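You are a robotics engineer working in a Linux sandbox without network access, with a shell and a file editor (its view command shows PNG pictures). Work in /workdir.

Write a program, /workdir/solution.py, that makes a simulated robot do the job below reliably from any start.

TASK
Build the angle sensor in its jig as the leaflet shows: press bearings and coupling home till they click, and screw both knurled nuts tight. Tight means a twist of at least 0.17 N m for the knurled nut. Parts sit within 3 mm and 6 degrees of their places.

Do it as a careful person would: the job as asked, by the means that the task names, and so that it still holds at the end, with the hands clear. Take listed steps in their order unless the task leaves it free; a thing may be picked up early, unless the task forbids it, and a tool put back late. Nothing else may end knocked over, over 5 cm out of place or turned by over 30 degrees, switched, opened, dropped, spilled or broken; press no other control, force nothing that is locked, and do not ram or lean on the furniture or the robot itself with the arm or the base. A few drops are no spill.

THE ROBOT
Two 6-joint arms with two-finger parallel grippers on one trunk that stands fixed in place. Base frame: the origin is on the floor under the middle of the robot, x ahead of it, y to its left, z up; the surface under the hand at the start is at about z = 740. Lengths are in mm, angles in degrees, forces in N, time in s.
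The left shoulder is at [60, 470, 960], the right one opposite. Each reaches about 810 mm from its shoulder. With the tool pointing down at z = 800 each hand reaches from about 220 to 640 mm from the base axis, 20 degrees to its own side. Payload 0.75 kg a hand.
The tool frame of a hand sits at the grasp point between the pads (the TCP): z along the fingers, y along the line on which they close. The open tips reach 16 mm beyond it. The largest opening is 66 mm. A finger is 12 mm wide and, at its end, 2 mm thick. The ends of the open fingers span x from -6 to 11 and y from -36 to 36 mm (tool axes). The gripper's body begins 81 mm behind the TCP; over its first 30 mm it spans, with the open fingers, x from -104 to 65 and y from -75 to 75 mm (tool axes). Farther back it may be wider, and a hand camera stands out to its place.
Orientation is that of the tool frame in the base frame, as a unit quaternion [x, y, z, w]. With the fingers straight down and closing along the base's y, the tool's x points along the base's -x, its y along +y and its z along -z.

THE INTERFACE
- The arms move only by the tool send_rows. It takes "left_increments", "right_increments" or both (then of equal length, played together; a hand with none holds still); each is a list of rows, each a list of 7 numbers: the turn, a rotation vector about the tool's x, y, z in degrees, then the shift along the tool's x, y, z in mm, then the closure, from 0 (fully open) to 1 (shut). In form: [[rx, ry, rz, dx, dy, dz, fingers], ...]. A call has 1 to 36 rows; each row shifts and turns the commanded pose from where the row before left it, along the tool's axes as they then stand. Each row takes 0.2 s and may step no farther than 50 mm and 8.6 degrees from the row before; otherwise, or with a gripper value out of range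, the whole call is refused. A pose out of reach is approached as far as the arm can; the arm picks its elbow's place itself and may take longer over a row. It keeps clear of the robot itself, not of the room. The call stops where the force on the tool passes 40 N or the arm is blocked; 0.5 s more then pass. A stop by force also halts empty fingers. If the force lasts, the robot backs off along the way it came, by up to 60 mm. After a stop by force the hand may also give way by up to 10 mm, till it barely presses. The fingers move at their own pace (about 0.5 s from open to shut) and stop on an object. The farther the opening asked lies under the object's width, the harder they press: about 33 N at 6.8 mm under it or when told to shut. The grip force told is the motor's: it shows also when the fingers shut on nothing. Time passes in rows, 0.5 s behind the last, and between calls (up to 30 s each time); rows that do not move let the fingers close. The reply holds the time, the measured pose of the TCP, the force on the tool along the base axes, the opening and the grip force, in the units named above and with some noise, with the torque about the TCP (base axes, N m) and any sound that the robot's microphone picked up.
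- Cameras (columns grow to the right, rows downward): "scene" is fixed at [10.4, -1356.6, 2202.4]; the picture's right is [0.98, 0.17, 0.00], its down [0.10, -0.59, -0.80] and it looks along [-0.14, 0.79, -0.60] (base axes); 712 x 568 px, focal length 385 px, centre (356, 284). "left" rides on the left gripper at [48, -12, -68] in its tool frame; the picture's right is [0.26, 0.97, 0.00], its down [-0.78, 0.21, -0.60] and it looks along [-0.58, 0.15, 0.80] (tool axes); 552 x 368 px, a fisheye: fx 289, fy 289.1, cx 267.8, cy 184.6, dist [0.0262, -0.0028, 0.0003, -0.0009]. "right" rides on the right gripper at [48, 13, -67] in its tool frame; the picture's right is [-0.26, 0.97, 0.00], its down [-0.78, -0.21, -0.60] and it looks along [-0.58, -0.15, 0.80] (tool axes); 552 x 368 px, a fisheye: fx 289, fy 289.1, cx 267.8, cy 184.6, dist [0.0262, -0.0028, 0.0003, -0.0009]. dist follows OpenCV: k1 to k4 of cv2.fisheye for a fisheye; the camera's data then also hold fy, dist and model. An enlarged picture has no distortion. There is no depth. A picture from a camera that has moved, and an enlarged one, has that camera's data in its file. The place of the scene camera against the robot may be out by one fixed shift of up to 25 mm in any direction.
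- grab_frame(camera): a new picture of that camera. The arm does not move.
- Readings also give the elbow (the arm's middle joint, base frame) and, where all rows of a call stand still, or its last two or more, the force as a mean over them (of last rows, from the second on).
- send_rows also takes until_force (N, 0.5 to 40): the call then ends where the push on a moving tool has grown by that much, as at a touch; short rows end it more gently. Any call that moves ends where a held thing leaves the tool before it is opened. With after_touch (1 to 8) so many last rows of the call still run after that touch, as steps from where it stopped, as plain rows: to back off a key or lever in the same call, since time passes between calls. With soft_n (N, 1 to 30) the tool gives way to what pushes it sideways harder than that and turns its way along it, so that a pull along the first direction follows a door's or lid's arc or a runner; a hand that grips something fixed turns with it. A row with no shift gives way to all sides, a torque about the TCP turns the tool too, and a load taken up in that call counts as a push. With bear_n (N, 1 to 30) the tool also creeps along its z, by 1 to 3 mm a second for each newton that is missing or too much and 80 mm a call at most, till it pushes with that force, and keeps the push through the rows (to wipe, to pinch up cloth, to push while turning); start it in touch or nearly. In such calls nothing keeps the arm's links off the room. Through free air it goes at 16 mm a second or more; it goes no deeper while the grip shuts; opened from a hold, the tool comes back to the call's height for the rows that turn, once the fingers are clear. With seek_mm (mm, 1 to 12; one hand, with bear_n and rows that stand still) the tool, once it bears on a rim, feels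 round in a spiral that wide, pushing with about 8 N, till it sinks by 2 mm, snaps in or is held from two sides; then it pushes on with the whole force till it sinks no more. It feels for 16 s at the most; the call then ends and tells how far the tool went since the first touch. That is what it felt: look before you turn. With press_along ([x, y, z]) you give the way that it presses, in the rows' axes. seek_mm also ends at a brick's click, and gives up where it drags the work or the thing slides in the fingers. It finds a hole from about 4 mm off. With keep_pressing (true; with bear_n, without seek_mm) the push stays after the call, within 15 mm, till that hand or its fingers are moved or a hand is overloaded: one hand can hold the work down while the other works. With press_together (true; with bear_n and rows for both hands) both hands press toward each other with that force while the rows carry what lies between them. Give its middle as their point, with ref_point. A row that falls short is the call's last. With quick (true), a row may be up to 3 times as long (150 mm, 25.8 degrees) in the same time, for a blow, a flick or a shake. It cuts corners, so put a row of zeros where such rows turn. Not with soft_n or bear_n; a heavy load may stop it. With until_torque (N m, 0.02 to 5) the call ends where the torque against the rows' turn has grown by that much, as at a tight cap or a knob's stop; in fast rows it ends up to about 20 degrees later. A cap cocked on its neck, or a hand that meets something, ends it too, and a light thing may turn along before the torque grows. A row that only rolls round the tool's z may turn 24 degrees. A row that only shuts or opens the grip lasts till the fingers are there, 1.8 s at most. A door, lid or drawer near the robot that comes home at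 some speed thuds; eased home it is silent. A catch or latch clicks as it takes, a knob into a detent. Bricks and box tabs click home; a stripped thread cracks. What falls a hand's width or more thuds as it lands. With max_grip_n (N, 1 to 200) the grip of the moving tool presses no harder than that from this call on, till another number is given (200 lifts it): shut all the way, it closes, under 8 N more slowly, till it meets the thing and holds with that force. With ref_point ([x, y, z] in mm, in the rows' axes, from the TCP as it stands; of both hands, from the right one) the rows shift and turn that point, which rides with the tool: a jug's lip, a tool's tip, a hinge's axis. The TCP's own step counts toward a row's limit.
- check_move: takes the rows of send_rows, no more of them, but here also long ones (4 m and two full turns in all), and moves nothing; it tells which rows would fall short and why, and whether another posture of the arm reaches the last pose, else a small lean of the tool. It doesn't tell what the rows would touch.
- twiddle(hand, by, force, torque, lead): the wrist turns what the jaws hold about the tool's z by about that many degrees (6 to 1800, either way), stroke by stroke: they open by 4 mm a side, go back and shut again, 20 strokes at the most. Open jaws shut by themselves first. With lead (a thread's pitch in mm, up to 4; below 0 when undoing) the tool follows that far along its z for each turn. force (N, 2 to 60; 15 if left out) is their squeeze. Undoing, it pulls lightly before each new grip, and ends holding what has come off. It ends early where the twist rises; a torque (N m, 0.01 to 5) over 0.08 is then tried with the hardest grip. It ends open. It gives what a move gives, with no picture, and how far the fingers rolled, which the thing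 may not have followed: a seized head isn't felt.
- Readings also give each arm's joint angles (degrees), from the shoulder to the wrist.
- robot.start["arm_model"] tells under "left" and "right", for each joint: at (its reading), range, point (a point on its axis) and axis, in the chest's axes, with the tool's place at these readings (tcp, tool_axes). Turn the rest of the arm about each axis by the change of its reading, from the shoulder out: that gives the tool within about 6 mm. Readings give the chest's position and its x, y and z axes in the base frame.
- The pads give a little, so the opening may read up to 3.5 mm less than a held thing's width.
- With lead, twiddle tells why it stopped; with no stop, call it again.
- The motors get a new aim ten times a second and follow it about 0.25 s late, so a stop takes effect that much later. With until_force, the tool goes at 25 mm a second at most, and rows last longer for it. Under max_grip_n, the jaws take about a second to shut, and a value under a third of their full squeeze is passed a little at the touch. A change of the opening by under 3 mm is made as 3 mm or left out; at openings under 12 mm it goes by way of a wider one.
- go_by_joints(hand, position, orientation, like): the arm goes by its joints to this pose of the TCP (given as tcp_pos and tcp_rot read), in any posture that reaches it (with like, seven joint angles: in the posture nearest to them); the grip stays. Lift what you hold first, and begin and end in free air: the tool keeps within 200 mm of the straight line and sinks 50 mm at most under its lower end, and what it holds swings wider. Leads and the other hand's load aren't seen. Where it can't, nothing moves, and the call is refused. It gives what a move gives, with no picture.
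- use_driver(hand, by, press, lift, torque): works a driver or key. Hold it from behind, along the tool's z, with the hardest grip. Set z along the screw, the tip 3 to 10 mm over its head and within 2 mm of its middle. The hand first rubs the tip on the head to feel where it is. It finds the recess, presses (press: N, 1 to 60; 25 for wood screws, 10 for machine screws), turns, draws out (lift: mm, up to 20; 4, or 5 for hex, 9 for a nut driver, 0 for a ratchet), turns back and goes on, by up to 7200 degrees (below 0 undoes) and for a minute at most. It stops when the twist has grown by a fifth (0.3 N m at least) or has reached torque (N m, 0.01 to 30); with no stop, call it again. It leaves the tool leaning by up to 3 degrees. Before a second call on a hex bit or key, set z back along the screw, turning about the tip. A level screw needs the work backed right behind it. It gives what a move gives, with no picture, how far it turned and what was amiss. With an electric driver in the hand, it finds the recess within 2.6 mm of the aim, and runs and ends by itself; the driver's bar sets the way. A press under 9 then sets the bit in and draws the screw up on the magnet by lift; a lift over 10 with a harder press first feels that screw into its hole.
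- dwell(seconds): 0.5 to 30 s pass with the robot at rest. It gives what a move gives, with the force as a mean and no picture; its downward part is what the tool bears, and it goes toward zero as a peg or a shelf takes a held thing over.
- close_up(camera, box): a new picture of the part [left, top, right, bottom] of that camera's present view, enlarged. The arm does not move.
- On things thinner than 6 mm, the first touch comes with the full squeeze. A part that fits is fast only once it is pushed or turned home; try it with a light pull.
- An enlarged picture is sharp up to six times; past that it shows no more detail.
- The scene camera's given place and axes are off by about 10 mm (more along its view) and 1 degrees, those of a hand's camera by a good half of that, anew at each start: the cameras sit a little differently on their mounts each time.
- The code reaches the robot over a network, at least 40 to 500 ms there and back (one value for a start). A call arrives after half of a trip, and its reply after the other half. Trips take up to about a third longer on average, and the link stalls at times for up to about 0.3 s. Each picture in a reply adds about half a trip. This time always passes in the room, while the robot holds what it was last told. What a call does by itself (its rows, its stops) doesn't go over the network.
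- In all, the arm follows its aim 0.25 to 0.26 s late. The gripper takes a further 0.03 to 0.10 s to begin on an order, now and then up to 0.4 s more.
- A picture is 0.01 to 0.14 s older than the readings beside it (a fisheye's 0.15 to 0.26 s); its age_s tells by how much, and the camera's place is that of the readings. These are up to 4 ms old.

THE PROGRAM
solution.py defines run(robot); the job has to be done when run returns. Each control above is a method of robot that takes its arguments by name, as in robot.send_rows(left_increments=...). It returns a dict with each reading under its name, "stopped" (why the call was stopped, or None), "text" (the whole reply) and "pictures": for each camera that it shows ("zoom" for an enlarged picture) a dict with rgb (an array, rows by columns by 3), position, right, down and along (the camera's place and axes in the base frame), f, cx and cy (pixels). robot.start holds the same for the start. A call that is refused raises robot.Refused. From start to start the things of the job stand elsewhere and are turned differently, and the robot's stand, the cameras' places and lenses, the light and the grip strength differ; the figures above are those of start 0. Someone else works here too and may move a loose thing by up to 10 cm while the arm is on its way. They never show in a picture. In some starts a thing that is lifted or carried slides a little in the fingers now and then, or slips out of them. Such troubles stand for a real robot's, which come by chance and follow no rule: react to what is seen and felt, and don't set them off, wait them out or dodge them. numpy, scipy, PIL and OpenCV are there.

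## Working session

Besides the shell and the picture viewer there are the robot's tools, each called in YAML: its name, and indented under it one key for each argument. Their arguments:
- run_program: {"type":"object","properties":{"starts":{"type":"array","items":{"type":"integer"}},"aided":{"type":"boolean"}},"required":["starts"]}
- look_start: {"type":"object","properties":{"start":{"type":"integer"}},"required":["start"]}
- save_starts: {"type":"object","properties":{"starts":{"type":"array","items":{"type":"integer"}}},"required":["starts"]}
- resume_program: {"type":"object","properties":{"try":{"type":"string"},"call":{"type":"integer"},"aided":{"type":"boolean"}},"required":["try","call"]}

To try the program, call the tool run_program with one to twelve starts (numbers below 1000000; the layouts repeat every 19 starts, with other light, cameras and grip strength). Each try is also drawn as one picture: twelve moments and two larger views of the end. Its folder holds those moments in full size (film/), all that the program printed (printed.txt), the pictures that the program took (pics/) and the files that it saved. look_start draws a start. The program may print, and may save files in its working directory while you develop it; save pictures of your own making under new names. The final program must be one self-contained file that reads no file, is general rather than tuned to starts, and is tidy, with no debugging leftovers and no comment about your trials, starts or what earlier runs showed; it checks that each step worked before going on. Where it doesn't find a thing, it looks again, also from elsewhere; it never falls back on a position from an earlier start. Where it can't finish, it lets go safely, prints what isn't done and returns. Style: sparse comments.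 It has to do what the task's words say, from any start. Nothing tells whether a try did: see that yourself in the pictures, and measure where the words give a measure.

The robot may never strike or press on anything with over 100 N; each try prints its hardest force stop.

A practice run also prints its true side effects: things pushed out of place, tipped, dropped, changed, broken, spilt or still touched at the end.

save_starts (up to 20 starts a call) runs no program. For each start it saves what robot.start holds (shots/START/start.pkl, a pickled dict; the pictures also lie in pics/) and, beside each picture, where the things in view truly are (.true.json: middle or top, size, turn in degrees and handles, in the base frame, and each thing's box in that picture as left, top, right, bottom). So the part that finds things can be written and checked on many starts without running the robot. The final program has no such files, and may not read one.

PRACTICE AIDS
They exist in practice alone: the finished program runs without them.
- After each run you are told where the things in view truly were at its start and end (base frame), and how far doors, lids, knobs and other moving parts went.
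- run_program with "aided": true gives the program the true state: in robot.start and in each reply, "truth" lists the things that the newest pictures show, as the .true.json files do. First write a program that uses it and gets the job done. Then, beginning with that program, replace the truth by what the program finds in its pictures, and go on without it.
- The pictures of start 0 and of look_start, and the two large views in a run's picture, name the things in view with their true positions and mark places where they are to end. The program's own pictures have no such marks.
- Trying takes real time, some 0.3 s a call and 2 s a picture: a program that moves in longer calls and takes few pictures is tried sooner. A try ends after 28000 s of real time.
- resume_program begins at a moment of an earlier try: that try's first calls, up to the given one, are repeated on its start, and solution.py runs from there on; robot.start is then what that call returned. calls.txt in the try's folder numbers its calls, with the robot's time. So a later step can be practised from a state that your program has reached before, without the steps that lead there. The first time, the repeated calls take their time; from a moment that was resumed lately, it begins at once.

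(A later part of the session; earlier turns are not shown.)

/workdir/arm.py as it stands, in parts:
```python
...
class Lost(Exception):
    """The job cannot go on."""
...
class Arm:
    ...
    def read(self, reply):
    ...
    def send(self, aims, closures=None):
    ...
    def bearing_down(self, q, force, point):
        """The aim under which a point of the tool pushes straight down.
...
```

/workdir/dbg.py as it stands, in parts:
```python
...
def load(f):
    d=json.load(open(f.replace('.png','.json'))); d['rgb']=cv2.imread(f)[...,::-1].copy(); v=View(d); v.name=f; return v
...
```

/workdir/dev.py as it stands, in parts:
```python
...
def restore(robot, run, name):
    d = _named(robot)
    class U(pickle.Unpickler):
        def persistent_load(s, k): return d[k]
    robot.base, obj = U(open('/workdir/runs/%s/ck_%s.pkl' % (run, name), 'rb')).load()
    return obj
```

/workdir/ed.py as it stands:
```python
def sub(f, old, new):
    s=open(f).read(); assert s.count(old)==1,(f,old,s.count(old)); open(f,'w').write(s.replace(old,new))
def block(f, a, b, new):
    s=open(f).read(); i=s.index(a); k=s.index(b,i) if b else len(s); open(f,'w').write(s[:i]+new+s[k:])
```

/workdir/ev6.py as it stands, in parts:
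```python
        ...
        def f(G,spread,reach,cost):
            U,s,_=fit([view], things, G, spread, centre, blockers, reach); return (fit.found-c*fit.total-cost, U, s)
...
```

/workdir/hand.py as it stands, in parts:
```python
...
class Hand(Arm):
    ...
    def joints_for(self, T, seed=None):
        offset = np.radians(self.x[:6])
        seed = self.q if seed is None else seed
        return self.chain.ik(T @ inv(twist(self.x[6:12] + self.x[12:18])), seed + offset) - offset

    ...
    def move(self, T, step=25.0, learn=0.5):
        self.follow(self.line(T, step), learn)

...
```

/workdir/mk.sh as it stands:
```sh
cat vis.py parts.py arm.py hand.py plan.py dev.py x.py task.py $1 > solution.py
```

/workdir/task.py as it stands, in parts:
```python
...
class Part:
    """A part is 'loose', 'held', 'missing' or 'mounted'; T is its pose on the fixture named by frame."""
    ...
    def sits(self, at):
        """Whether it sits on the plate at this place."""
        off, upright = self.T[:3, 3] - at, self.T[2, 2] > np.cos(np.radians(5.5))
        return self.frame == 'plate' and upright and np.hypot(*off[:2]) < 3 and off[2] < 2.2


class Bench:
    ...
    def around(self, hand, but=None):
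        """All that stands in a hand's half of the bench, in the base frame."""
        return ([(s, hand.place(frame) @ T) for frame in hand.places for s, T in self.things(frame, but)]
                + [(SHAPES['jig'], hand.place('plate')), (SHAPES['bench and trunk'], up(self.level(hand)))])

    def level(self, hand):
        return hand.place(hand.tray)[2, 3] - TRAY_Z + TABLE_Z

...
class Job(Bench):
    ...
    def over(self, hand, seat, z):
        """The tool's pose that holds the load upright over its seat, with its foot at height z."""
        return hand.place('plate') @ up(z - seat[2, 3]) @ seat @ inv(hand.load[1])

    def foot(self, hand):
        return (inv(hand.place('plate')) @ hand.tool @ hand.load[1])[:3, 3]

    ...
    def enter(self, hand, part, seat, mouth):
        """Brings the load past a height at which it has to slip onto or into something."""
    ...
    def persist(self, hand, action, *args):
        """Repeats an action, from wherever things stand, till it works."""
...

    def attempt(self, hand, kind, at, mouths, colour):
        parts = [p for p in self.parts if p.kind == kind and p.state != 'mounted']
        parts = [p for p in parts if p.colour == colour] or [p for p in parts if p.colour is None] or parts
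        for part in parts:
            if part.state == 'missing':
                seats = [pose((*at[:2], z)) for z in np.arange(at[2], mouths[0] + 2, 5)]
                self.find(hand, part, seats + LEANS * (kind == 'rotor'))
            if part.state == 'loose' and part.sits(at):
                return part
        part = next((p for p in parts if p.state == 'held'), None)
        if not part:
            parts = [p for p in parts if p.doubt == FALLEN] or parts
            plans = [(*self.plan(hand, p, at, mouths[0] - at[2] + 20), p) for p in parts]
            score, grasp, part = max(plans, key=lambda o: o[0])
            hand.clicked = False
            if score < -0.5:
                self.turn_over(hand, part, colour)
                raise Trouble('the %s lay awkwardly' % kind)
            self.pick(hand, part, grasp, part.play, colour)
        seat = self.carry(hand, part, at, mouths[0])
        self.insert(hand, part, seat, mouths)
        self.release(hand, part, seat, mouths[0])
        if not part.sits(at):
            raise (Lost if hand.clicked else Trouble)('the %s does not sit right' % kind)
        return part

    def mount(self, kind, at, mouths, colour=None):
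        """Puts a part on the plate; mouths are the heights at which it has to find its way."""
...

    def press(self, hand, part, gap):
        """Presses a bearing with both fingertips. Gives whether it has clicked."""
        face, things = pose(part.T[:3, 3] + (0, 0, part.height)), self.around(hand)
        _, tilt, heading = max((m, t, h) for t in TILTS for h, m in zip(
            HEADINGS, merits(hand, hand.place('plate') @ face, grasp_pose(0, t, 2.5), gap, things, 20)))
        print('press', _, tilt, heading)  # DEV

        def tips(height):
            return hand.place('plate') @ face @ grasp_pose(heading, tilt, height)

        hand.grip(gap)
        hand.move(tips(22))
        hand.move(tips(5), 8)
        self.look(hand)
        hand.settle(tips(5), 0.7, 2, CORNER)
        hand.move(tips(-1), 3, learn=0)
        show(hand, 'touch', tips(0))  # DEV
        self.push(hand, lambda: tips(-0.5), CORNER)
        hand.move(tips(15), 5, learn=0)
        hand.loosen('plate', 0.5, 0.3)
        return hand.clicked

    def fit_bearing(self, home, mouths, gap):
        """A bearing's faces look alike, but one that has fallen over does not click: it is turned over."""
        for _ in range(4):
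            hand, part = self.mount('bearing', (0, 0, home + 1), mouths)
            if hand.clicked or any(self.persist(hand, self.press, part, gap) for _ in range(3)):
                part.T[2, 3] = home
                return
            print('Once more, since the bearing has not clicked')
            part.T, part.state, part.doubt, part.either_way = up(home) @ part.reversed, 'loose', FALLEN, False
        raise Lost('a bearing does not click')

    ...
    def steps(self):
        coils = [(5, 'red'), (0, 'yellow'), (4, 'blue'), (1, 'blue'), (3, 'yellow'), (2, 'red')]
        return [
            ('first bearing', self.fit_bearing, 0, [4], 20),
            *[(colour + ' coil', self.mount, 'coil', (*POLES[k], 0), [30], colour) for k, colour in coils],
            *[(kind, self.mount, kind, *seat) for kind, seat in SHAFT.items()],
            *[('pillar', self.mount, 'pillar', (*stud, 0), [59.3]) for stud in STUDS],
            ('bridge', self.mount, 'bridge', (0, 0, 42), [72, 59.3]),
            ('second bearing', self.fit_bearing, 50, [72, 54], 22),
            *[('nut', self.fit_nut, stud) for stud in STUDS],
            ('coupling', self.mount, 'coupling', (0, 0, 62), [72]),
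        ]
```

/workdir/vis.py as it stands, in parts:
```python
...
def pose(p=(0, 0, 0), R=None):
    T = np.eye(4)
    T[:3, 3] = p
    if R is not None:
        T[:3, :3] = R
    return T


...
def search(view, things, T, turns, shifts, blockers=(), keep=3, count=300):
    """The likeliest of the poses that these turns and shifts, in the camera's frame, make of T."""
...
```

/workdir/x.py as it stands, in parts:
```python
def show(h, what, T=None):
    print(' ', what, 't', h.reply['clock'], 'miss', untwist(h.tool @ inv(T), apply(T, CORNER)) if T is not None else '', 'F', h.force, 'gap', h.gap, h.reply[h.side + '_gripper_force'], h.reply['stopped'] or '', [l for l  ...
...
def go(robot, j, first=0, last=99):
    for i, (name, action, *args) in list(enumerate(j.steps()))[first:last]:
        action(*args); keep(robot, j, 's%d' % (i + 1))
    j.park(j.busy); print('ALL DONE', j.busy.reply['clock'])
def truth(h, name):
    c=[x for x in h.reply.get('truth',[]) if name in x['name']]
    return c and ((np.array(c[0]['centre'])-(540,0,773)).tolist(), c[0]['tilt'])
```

View /workdir/runs/054_start75/film.png

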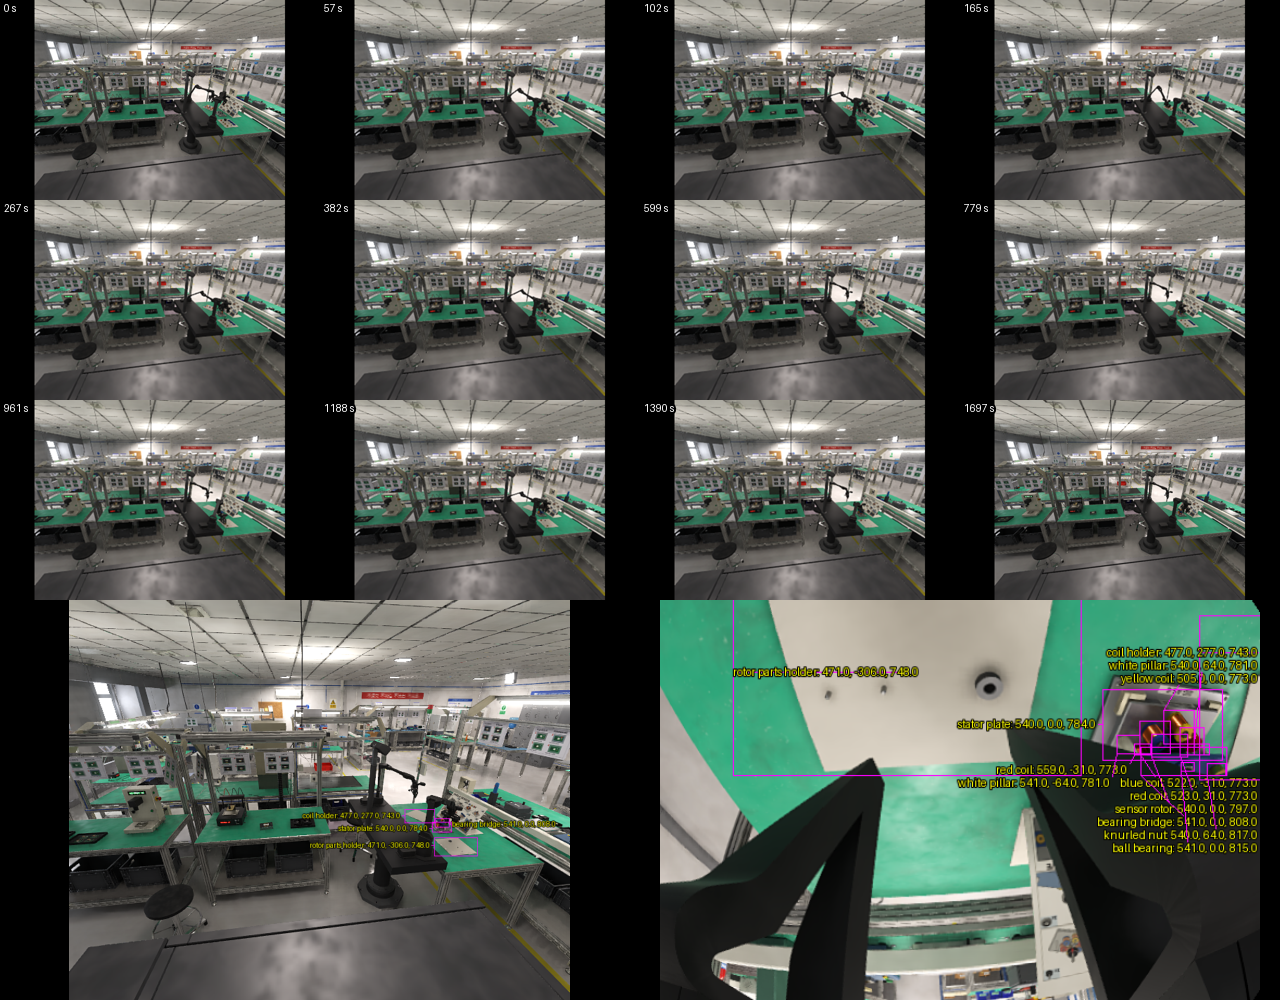

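```bash
cd /workdir && cmp solution.py old/v54/solution.py && ls runs/054_start75 runs/054_start75/film && ls runs/054_start75/pics | tail -8 && tail -12 runs/054_start75/calls.txt | cut -c1-220 && cat runs/054_start75/printed.txt
```

```text
runs/054_start75:
calls.txt
film
film.png
pics
printed.txt
solution.py

runs/054_start75/film:
00_0s.png
01_57s.png
02_102s.png
03_165s.png
04_267s.png
05_382s.png
06_599s.png
07_779s.png
08_961s.png
09_1188s.png
10_1390s.png
11_1697s.png
845_right.json
845_right.png
848_right.json
848_right.png
858_right.json
858_right.png
871_right.json
871_right.png
799 1676.0 s send_rows
800 1677.8 s send_rows
801 1679.5 s send_rows
802 1681.3 s send_rows
803 1683.1 s send_rows
804 1684.8 s send_rows
805 1686.8 s send_rows
806 1689.2 s send_rows
807 1690.7 s dwell
808 1691.2 s grab_frame
809 1693.2 s send_rows
810 1697.2 s send_rows
Once more, since something is in the way
The angle sensor is built.
```

```bash
cd /workdir && python3 - <<'EOF'
import glob,cv2,numpy as np
ims=[]
for s in range(65,77):
    fs=sorted(glob.glob('runs/054_start%d/pics/*.png'%s),key=lambda f:int(f.split('/')[-1].split('_')[0]))
    im=cv2.imread(fs[-1]); im=cv2.resize(im,None,fx=0.9,fy=0.9,interpolation=cv2.INTER_AREA)
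    cv2.putText(im,str(s),(6,26),0,0.9,(0,255,255),2); ims.append(im)
cv2.imwrite('pics/end54.png',np.vstack([np.hstack(ims[i:i+3]) for i in range(0,12,3)]))
EOF
```

```text
(no output)
```

View /workdir/pics/end54.png

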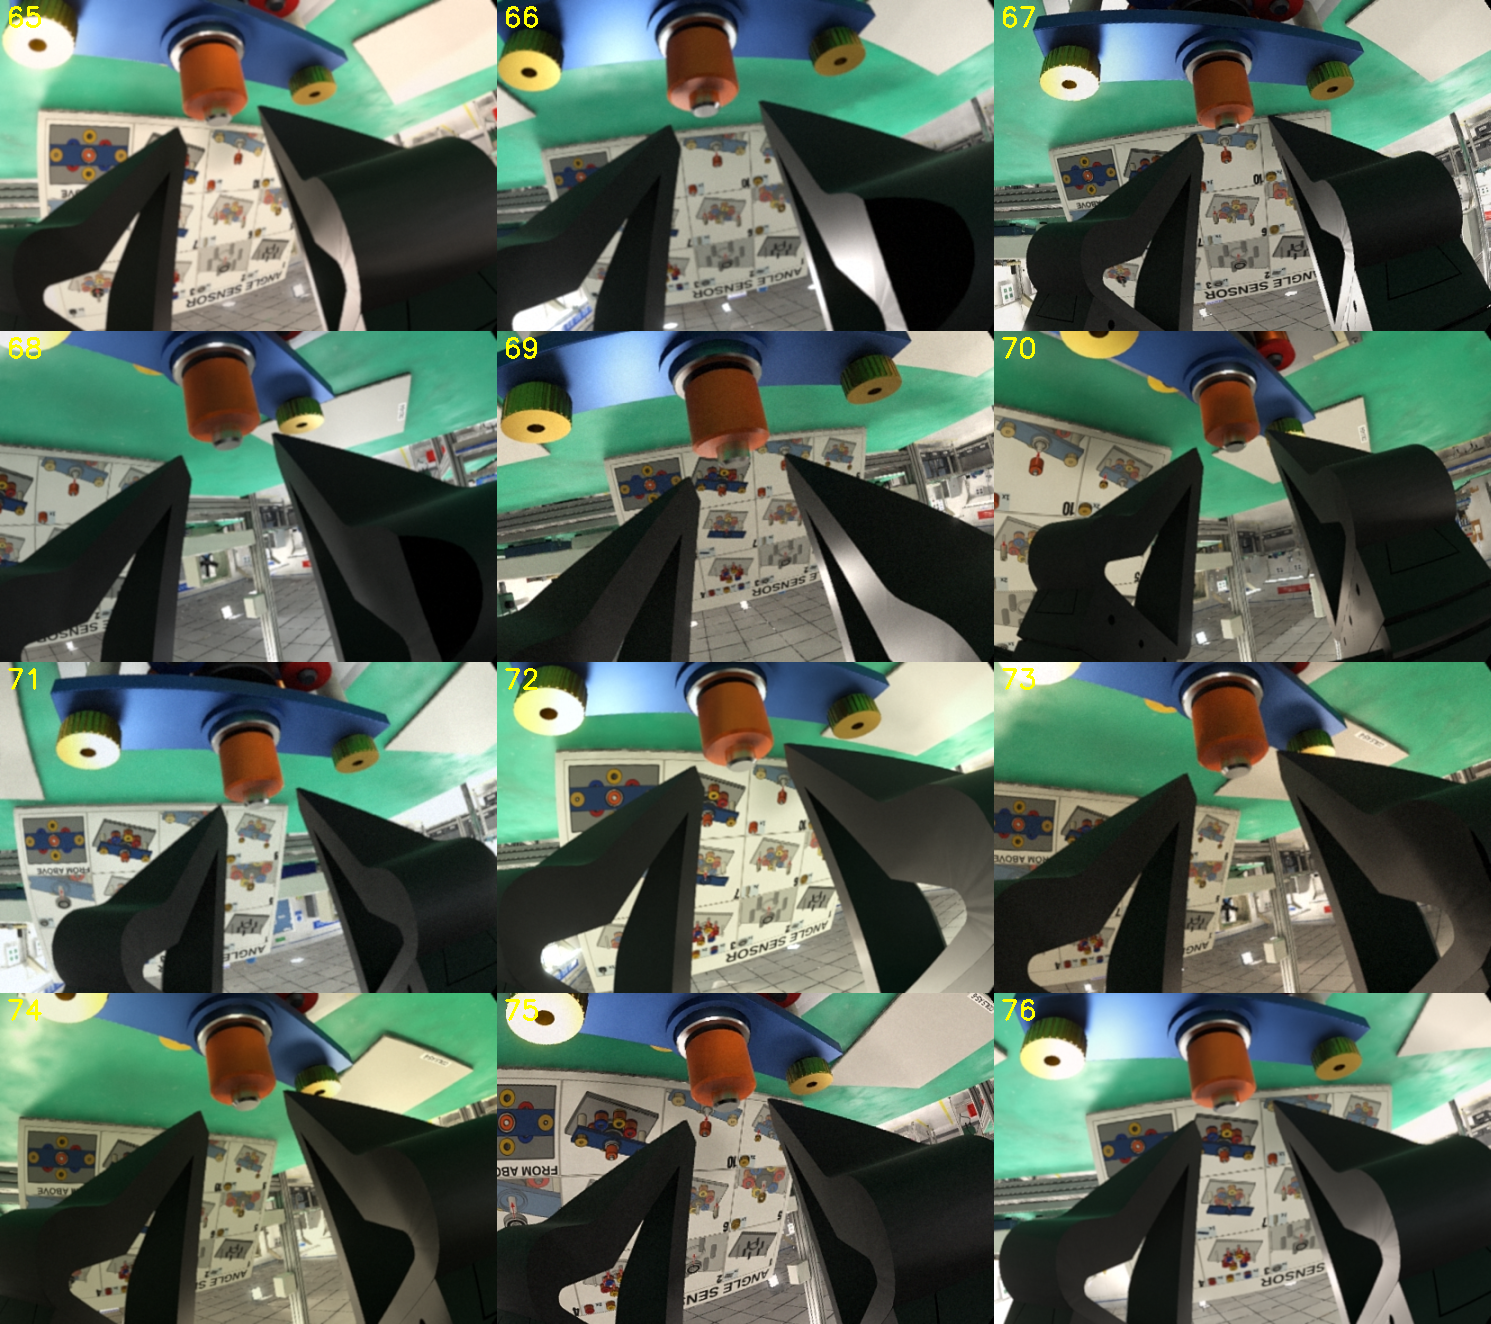

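```bash
cd /workdir && python3 - <<'EOF'
import glob,re
n=0
for f in sorted(glob.glob('runs/04[0-9]_start*/out.txt')):
    t=open(f).read()
    if '== MOUNT coupling' not in t: continue
    t=t[t.rindex('== MOUNT coupling'):]
    L=t.split('\n'); seq=[]
    for a,b in zip(L,L[1:]):
        m=re.match(r'\s*push (\d+)',a)
        if m:
            z=re.search(r'\[[-\d.]+, [-\d.]+, ([-\d.]+)\]',b)
            seq.append('%s:%s%s'%(m.group(1),z.group(1) if z else '?','*' if 'snap' in a else ''))
    print(f.split('/')[1],' '.join(seq)[:150],'| stalls',t.count('  stall'),'click' if 'snap' in t else 'NO CLICK')
EOF
ls runs/046_start62 | tr '\n' ' '; grep CHECKPOINT runs/046_start5[4-7]/out.txt | grep 's15\|s16'
```

```text
040_start17 6:68.0 12:67.0 18:67.0 23:66.0 27:62.0* | stalls 0 click
041_start17 6:68.0 12:67.0 18:66.0 23:62.0* | stalls 0 click
042_start8 6:67.0 12:67.0 18:67.0 23:66.0 27:64.0 31:62.0* | stalls 0 click
043_start19  | stalls 0 NO CLICK
043_start22 6:69.0 12:67.0 18:66.0 23:62.0* | stalls 0 click
043_start23 6:69.0 12:68.0 18:67.0 23:66.0 27:62.0* | stalls 0 click
044_start30 6:68.0 12:68.0 18:67.0 23:66.0 27:65.0 31:62.0* | stalls 0 click
044_start31 6:68.0 12:67.0 18:66.0 23:66.0 27:62.0* | stalls 0 click
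044_start32 6:69.0 12:68.0 18:67.0 23:66.0 27:62.0* | stalls 0 click
044_start33 6:69.0 12:68.0 18:66.0 23:66.0 27:65.0 31:62.0* | stalls 0 click
044_start34 6:68.0 12:67.0 18:66.0 23:62.0* | stalls 0 click
044_start35 6:68.0 12:68.0 18:67.0 23:67.0 27:66.0 31:63.0* | stalls 0 click
044_start36 6:69.0 12:68.0 18:67.0 23:66.0 27:65.0 31:62.0* | stalls 0 click
044_start37 6:68.0 12:67.0 18:66.0 23:62.0* | stalls 0 click
044_start38 6:68.0 12:67.0 18:67.0 23:66.0 27:66.0 31:62.0* | stalls 0 click
044_start39 6:68.0 12:68.0 18:66.0 23:65.0 27:62.0* | stalls 0 click
044_start41 6:68.0 12:68.0 18:67.0 23:66.0 27:66.0 31:62.0* | stalls 0 click
046_start45 6:68.0 12:68.0 18:66.0 23:66.0 27:62.0* | stalls 0 click
046_start54 6:69.0 12:68.0 18:67.0 23:66.0 27:63.0* | stalls 0 click
046_start55 6:69.0 12:68.0 18:67.0 23:66.0 27:62.0* | stalls 0 click
046_start56 6:69.0 12:67.0 18:66.0 23:66.0 27:62.0* | stalls 0 click
046_start57 6:68.0 12:68.0 18:67.0 23:66.0 27:66.0 31:62.0* | stalls 0 click
046_start58 6:68.0 12:68.0 18:67.0 23:66.0 27:64.0 31:62.0* | stalls 0 click
046_start59 6:69.0 12:68.0 18:67.0 23:66.0 27:62.0* | stalls 0 click
046_start60 6:68.0 12:68.0 18:67.0 23:64.0 27:62.0* | stalls 0 click
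046_start61 6:69.0 12:68.0 18:67.0 23:66.0 27:62.0* | stalls 0 click
046_start63 6:68.0 12:68.0 18:67.0 23:65.0 27:62.0* | stalls 0 click
046_start64 6:69.0 12:67.0 18:66.0 23:64.0 27:62.0* | stalls 0 click
047_start62 6:69.0 12:68.0 18:67.0 23:65.0 27:62.0* | stalls 0 click
048_start1 6:68.0 12:67.0 18:66.0 23:63.0* | stalls 0 click
048_start10 6:68.0 12:67.0 18:66.0 23:62.0* | stalls 0 click
048_start11  | stalls 0 NO CLICK
048_start4 6:68.0 12:67.0 18:66.0 23:62.0* | stalls 0 click
048_start5 6:68.0 12:67.0 18:67.0 23:62.0* | stalls 0 click
048_start6 6:69.0 12:68.0 18:66.0 23:66.0 27:62.0* | stalls 0 click
048_start8 6:70.0 12:68.0 18:67.0 23:66.0 27:63.0* | stalls 0 click
048_start9 6:68.0 12:67.0 18:67.0 23:65.0 27:62.0* | stalls 0 click
calls.txt ck_nut0.pkl ck_nut1.pkl ck_s0.pkl ck_s1.pkl ck_s10.pkl ck_s11.pkl ck_s12.pkl ck_s13.pkl ck_s14.pkl ck_s2.pkl ck_s3.pkl ck_s4.pkl ck_s5.pkl ck_s6.pkl ck_s7.pkl ck_s8.pkl ck_s9.pkl ck_t417.pkl ck_t421.pkl ck_t473.pkl ck_t670.pkl ck_t677.pkl ck_t682.pkl ck_t686.pkl film film.png log.pkl out.txt pics printed.txt solution.py runs/046_start54/out.txt:CHECKPOINT s15 call 687
runs/046_start54/out.txt:CHECKPOINT s16 call 722
runs/046_start55/out.txt:CHECKPOINT s15 call 749
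runs/046_start55/out.txt:CHECKPOINT s16 call 778
runs/046_start56/out.txt:CHECKPOINT s15 call 695
runs/046_start56/out.txt:CHECKPOINT s16 call 728
runs/046_start57/out.txt:CHECKPOINT s15 call 762
runs/046_start57/out.txt:CHECKPOINT s16 call 817
```

```bash
cd /workdir && python3 - <<'EOF'
from ed import *
sub('task.py','''    def press(self, hand, part, gap):
        """Presses a bearing with both fingertips. Gives whether it has clicked."""
        face, things = pose(part.T[:3, 3] + (0, 0, part.height)), self.around(hand)
''','''    def press(self, hand, part, gap, level):
        """Presses with both fingertips on a part's face at this level. Gives whether it has clicked."""
        face, things = pose(part.T[:3, 3] + (0, 0, level)), self.around(hand)
''')
sub('task.py','''    def fit_bearing(self, home, mouths, gap):''','''    def click_home(self, hand, part, gap, level):
        return hand.clicked or any(self.persist(hand, self.press, part, gap, level) for _ in range(3))

    def fit_coupling(self):
        hand, part = self.mount('coupling', (0, 0, 62), [72])
        if not self.click_home(hand, part, 14, 20):
            raise Lost('the coupling does not click')

    def fit_bearing(self, home, mouths, gap):''')
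sub('task.py',"            if hand.clicked or any(self.persist(hand, self.press, part, gap) for _ in range(3)):","            if self.click_home(hand, part, gap, part.height):")
sub('task.py',"            ('coupling', self.mount, 'coupling', (0, 0, 62), [72]),","            ('coupling', self.fit_coupling),")
EOF
cat > e_9.py <<'EOF'
_push = Job.push
def push(self, hand, goal, point):
    if not hand.load: return _push(self, hand, goal, point)
    for force in (6, 12, 18, 21):
        last, aim = hand.aim, hand.bearing_down(hand.joints_for(goal()), force, point)
        hand.send([last + (aim - last) * t for t in (0.5, 1, 1, 1)])
        show(hand, 'weak %d' % force, goal()); print('    ', truth(hand, 'coupl'))
Job.push = push
Job.insert = lambda self, hand, part, seat, mouths: (self.enter(hand, part, seat, mouths[0]), self.push(hand, lambda: self.over(hand, seat, self.foot(hand)[2] - 0.5), hand.load[1][:3, 3]), hand.move(self.over(hand, seat, self.foot(hand)[2]), 4, learn=0))
Part.sits = lambda self, at: self.frame == 'plate'
@logged
def run(robot):
    j = restore(robot, '046_start57', 's15')
    for p in j.parts:
        for k, v in vars(Part(p.kind, p.tray, (0, 0, 0))).items(): vars(p).setdefault(k, v)
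    for h in j.left, j.right: h.read(robot.start)
    go(robot, j, 15, 16)
EOF
sh mk.sh e_9.py
```

```text
(no output)
```

resume_program:
  try: "046_start57"
  call: 762
  aided: true

```text
start 57: the program ran to its end; ended at 1485 s after 72 calls; force stops 0; side effects: none; picture: runs/055_start57/film.png
truly, at the start (base frame, mm): red coil middle [402.0, 259.0, 759.0], turned -60.0 degrees; yellow coil middle [421.0, 349.0, 759.0], turned -60.0 degrees; blue coil middle [368.0, 318.0, 759.0], turned -60.0 degrees; red coil middle [490.0, 232.0, 759.0], turned -60.0 degrees; yellow coil middle [437.0, 201.0, 759.0], turned -60.0 degrees; blue coil middle [456.0, 291.0, 759.0], turned -60.0 degrees; sensor rotor middle [543.0, -230.0, 784.0], turned -68.0 degrees; brass collar middle [498.0, -303.0, 751.0], turned -68.0 degrees; bearing bridge middle [635.0, -268.0, 752.0], turned -68.0 degrees; white pillar middle [581.0, -322.0, 767.0], turned -68.0 degrees; white pillar middle [602.0, -373.0, 767.0], turned -68.0 degrees; ball bearing middle [490.0, 358.0, 750.0], turned -60.0 degrees; knurled nut middle [517.0, -351.0, 753.0], turned -68.0 degrees; ball bearing middle [531.0, 289.0, 750.0], turned -60.0 degrees; knurled nut middle [539.0, -403.0, 753.0], turned -68.0 degrees; shaft coupling middle [476.0, -249.0, 759.0], turned -68.0 degrees
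truly, at the end (base frame, mm): red coil middle [557.0, -31.0, 773.0], turned 34.0 degrees; yellow coil middle [504.0, 1.0, 773.0], turned 39.0 degrees; blue coil middle [521.0, -31.0, 773.0], turned -156.0 degrees; red coil middle [523.0, 32.0, 773.0], turned -4.0 degrees; yellow coil middle [576.0, 0.0, 773.0], turned -115.0 degrees; blue coil middle [558.0, 31.0, 773.0], turned -46.0 degrees; sensor rotor middle [540.0, 0.0, 797.0], turned -15.0 degrees; brass collar middle [540.0, 1.0, 796.0], turned -131.0 degrees; bearing bridge middle [540.0, 0.0, 808.0], turned -90.0 degrees; white pillar middle [540.0, 64.0, 781.0], turned 7.0 degrees; white pillar middle [539.0, -64.0, 781.0], turned 10.0 degrees; knurled nut middle [540.0, -64.0, 817.0], turned 20.0 degrees; knurled nut middle [540.0, 64.0, 817.0], turned -94.0 degrees; shaft coupling middle [539.0, -1.0, 836.0], turned -11.0 degrees; coil holder middle [452.0, 289.0, 743.0], turned -60.0 degrees; rotor parts holder middle [565.0, -297.0, 748.0], turned -68.0 degrees
calls 72 real 210 cpu 4
```

```bash
cd /workdir && cp old/v54/solution.py solution.py; d=$(ls -d runs/*_start57 | tail -1); echo $d; grep -v 'sight\|load share' $d/out.txt | cut -c1-190 | tail -45
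```

```text
runs/055_start57
== MOUNT coupling None 1380.3 762
plan coupling 12.56 [ 477.66 -248.8   744.84] [ 0.57 -0.3  -0.77]
  examine 0.62 [ 0.05 -0.16 -0.05 -0.    0.    0.  ]
  examine 0.57 [ 0.19 -0.15 -0.08 -0.   -0.    0.  ]
  down t 1393.2 miss [ 0.26  0.23 -0.3   0.23 -0.01 -0.31] F [-2.7 -2.   1.8] gap 38.3 0.0  []
  shut t 1394.7 miss [ 0.47  0.53 -0.29  0.22 -0.01 -0.31] F [ 0.11 -0.43  0.19] gap 22.9 28.2  []
  seat merit 8.85
  hover [ 0.25  0.3  77.4 ] 1415.5
  lower to 68.0 extra 0.0 [ 0.22  0.6  71.02] F [0.8 1.1 3.1]
  lower to 68.0 extra 2.0 [ 0.65  1.02 70.53] F [-1.  -0.5  7.2]
  lower to 68.0 extra 4.0 [ 0.82  0.74 70.48] F [-3.7 -2.  12.5]
  lower to 68.0 extra 6.0 [ 0.7   0.61 70.42] F [-1.7 -2.9  8. ]
  hover [ 0.51  0.09 77.74] 1432.5
  lower to 68.0 extra 0.0 [-0.54  0.86 71.64] F [1.7 1.4 3. ]
  lower to 68.0 extra 2.0 [-0.    0.86 69.97] F [1.6 1.7 6.3]
  lower to 68.0 extra 4.0 [ 0.43  0.94 69.6 ] F [-0.2 -0.4  6.8]
  lower to 68.0 extra 5.6 [ 0.44  0.73 69.52] F [-1.2 -0.5  7.8]
  hover [-0.08  0.29 76.87] 1445.5
  lower to 68.0 extra 0.0 [-0.19  0.1  71.1 ] F [1.2 0.5 4.6]
  lower to 68.0 extra 2.0 [ 1.08  0.8  71.13] F [-2.  -1.1  2.5]
  lower to 68.0 extra 4.0 [ 0.59  0.59 69.96] F [-2.1 -0.9 10.7]
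  lower to 68.0 extra 6.0 [-0.13  0.27 68.75] F [4.3 2.9 9.1]
  weak 6 t 1453.3 miss [-0.18  0.23  0.5   0.27 -0.49  0.25] F [-3.45 -4.22  6.11] gap 22.9 28.5  []
     ([0.0, 0.0, 68.0], 1)
  weak 12 t 1454.8 miss [-0.14  0.2   0.5   0.35 -0.1   0.07] F [-0.12 -1.   10.4 ] gap 22.9 27.9  []
     ([0.0, 0.0, 68.0], 1)
  weak 18 t 1456.3 miss [-0.27  0.01  0.5   0.43  0.03  0.11] F [ 2.17  1.25 14.91] gap 22.9 27.8  []
     ([0.0, 0.0, 67.0], 1)
  weak 21 t 1457.8 miss [-0.29  0.04  0.5   0.56  0.11  0.02] F [ 1.52  0.72 17.03] gap 22.7 27.8  []
     ([0.0, 0.0, 67.0], 1)
INSPECT coupling 0.62 [ 0.07  0.27  4.96  0.16 -0.27  0.  ] [([540.0, 0.0, 840.0], 1)]
press 4.288880251378062 45 20
  touch t 1473.3 miss [ 1.    0.77  5.13  0.27 -0.48  0.03] F [ 0.1 -0.1  5. ] gap 14.8 0.0  []
  push 6 t 1474.8 miss [ 1.36  1.01  5.43  0.45 -0.3   0.1 ] F [-0.35 -0.52 10.06] gap 14.8 0.2  []
     ([0.0, 0.0, 67.0], 0) ([0.0, 0.0, 24.0], 0)
  push 12 t 1476.3 miss [ 1.03  1.54  5.23  0.62 -0.16 -0.06] F [-0.89 -1.38 14.26] gap 14.8 0.0  []
     ([0.0, 0.0, 66.0], 1) ([0.0, 0.0, 24.0], 0)
  push 18 t 1477.8 miss [ 0.68  1.52  4.33  0.88 -0.11 -0.08] F [ 1.69  1.89 20.56] gap 14.8 0.0  []
     ([0.0, 0.0, 66.0], 1) ([0.0, 0.0, 24.0], 0)
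  push 23 t 1479.3 miss [-0.62  0.98  1.69  0.87  0.41 -0.3 ] F [ 0.62 -0.16 20.85] gap 14.8 0.2  ['heard: snap']
     ([-1.0, -1.0, 63.0], 7) ([0.0, 0.0, 24.0], 0)
CHECKPOINT s16 call 833
ALL DONE 1484.9
```

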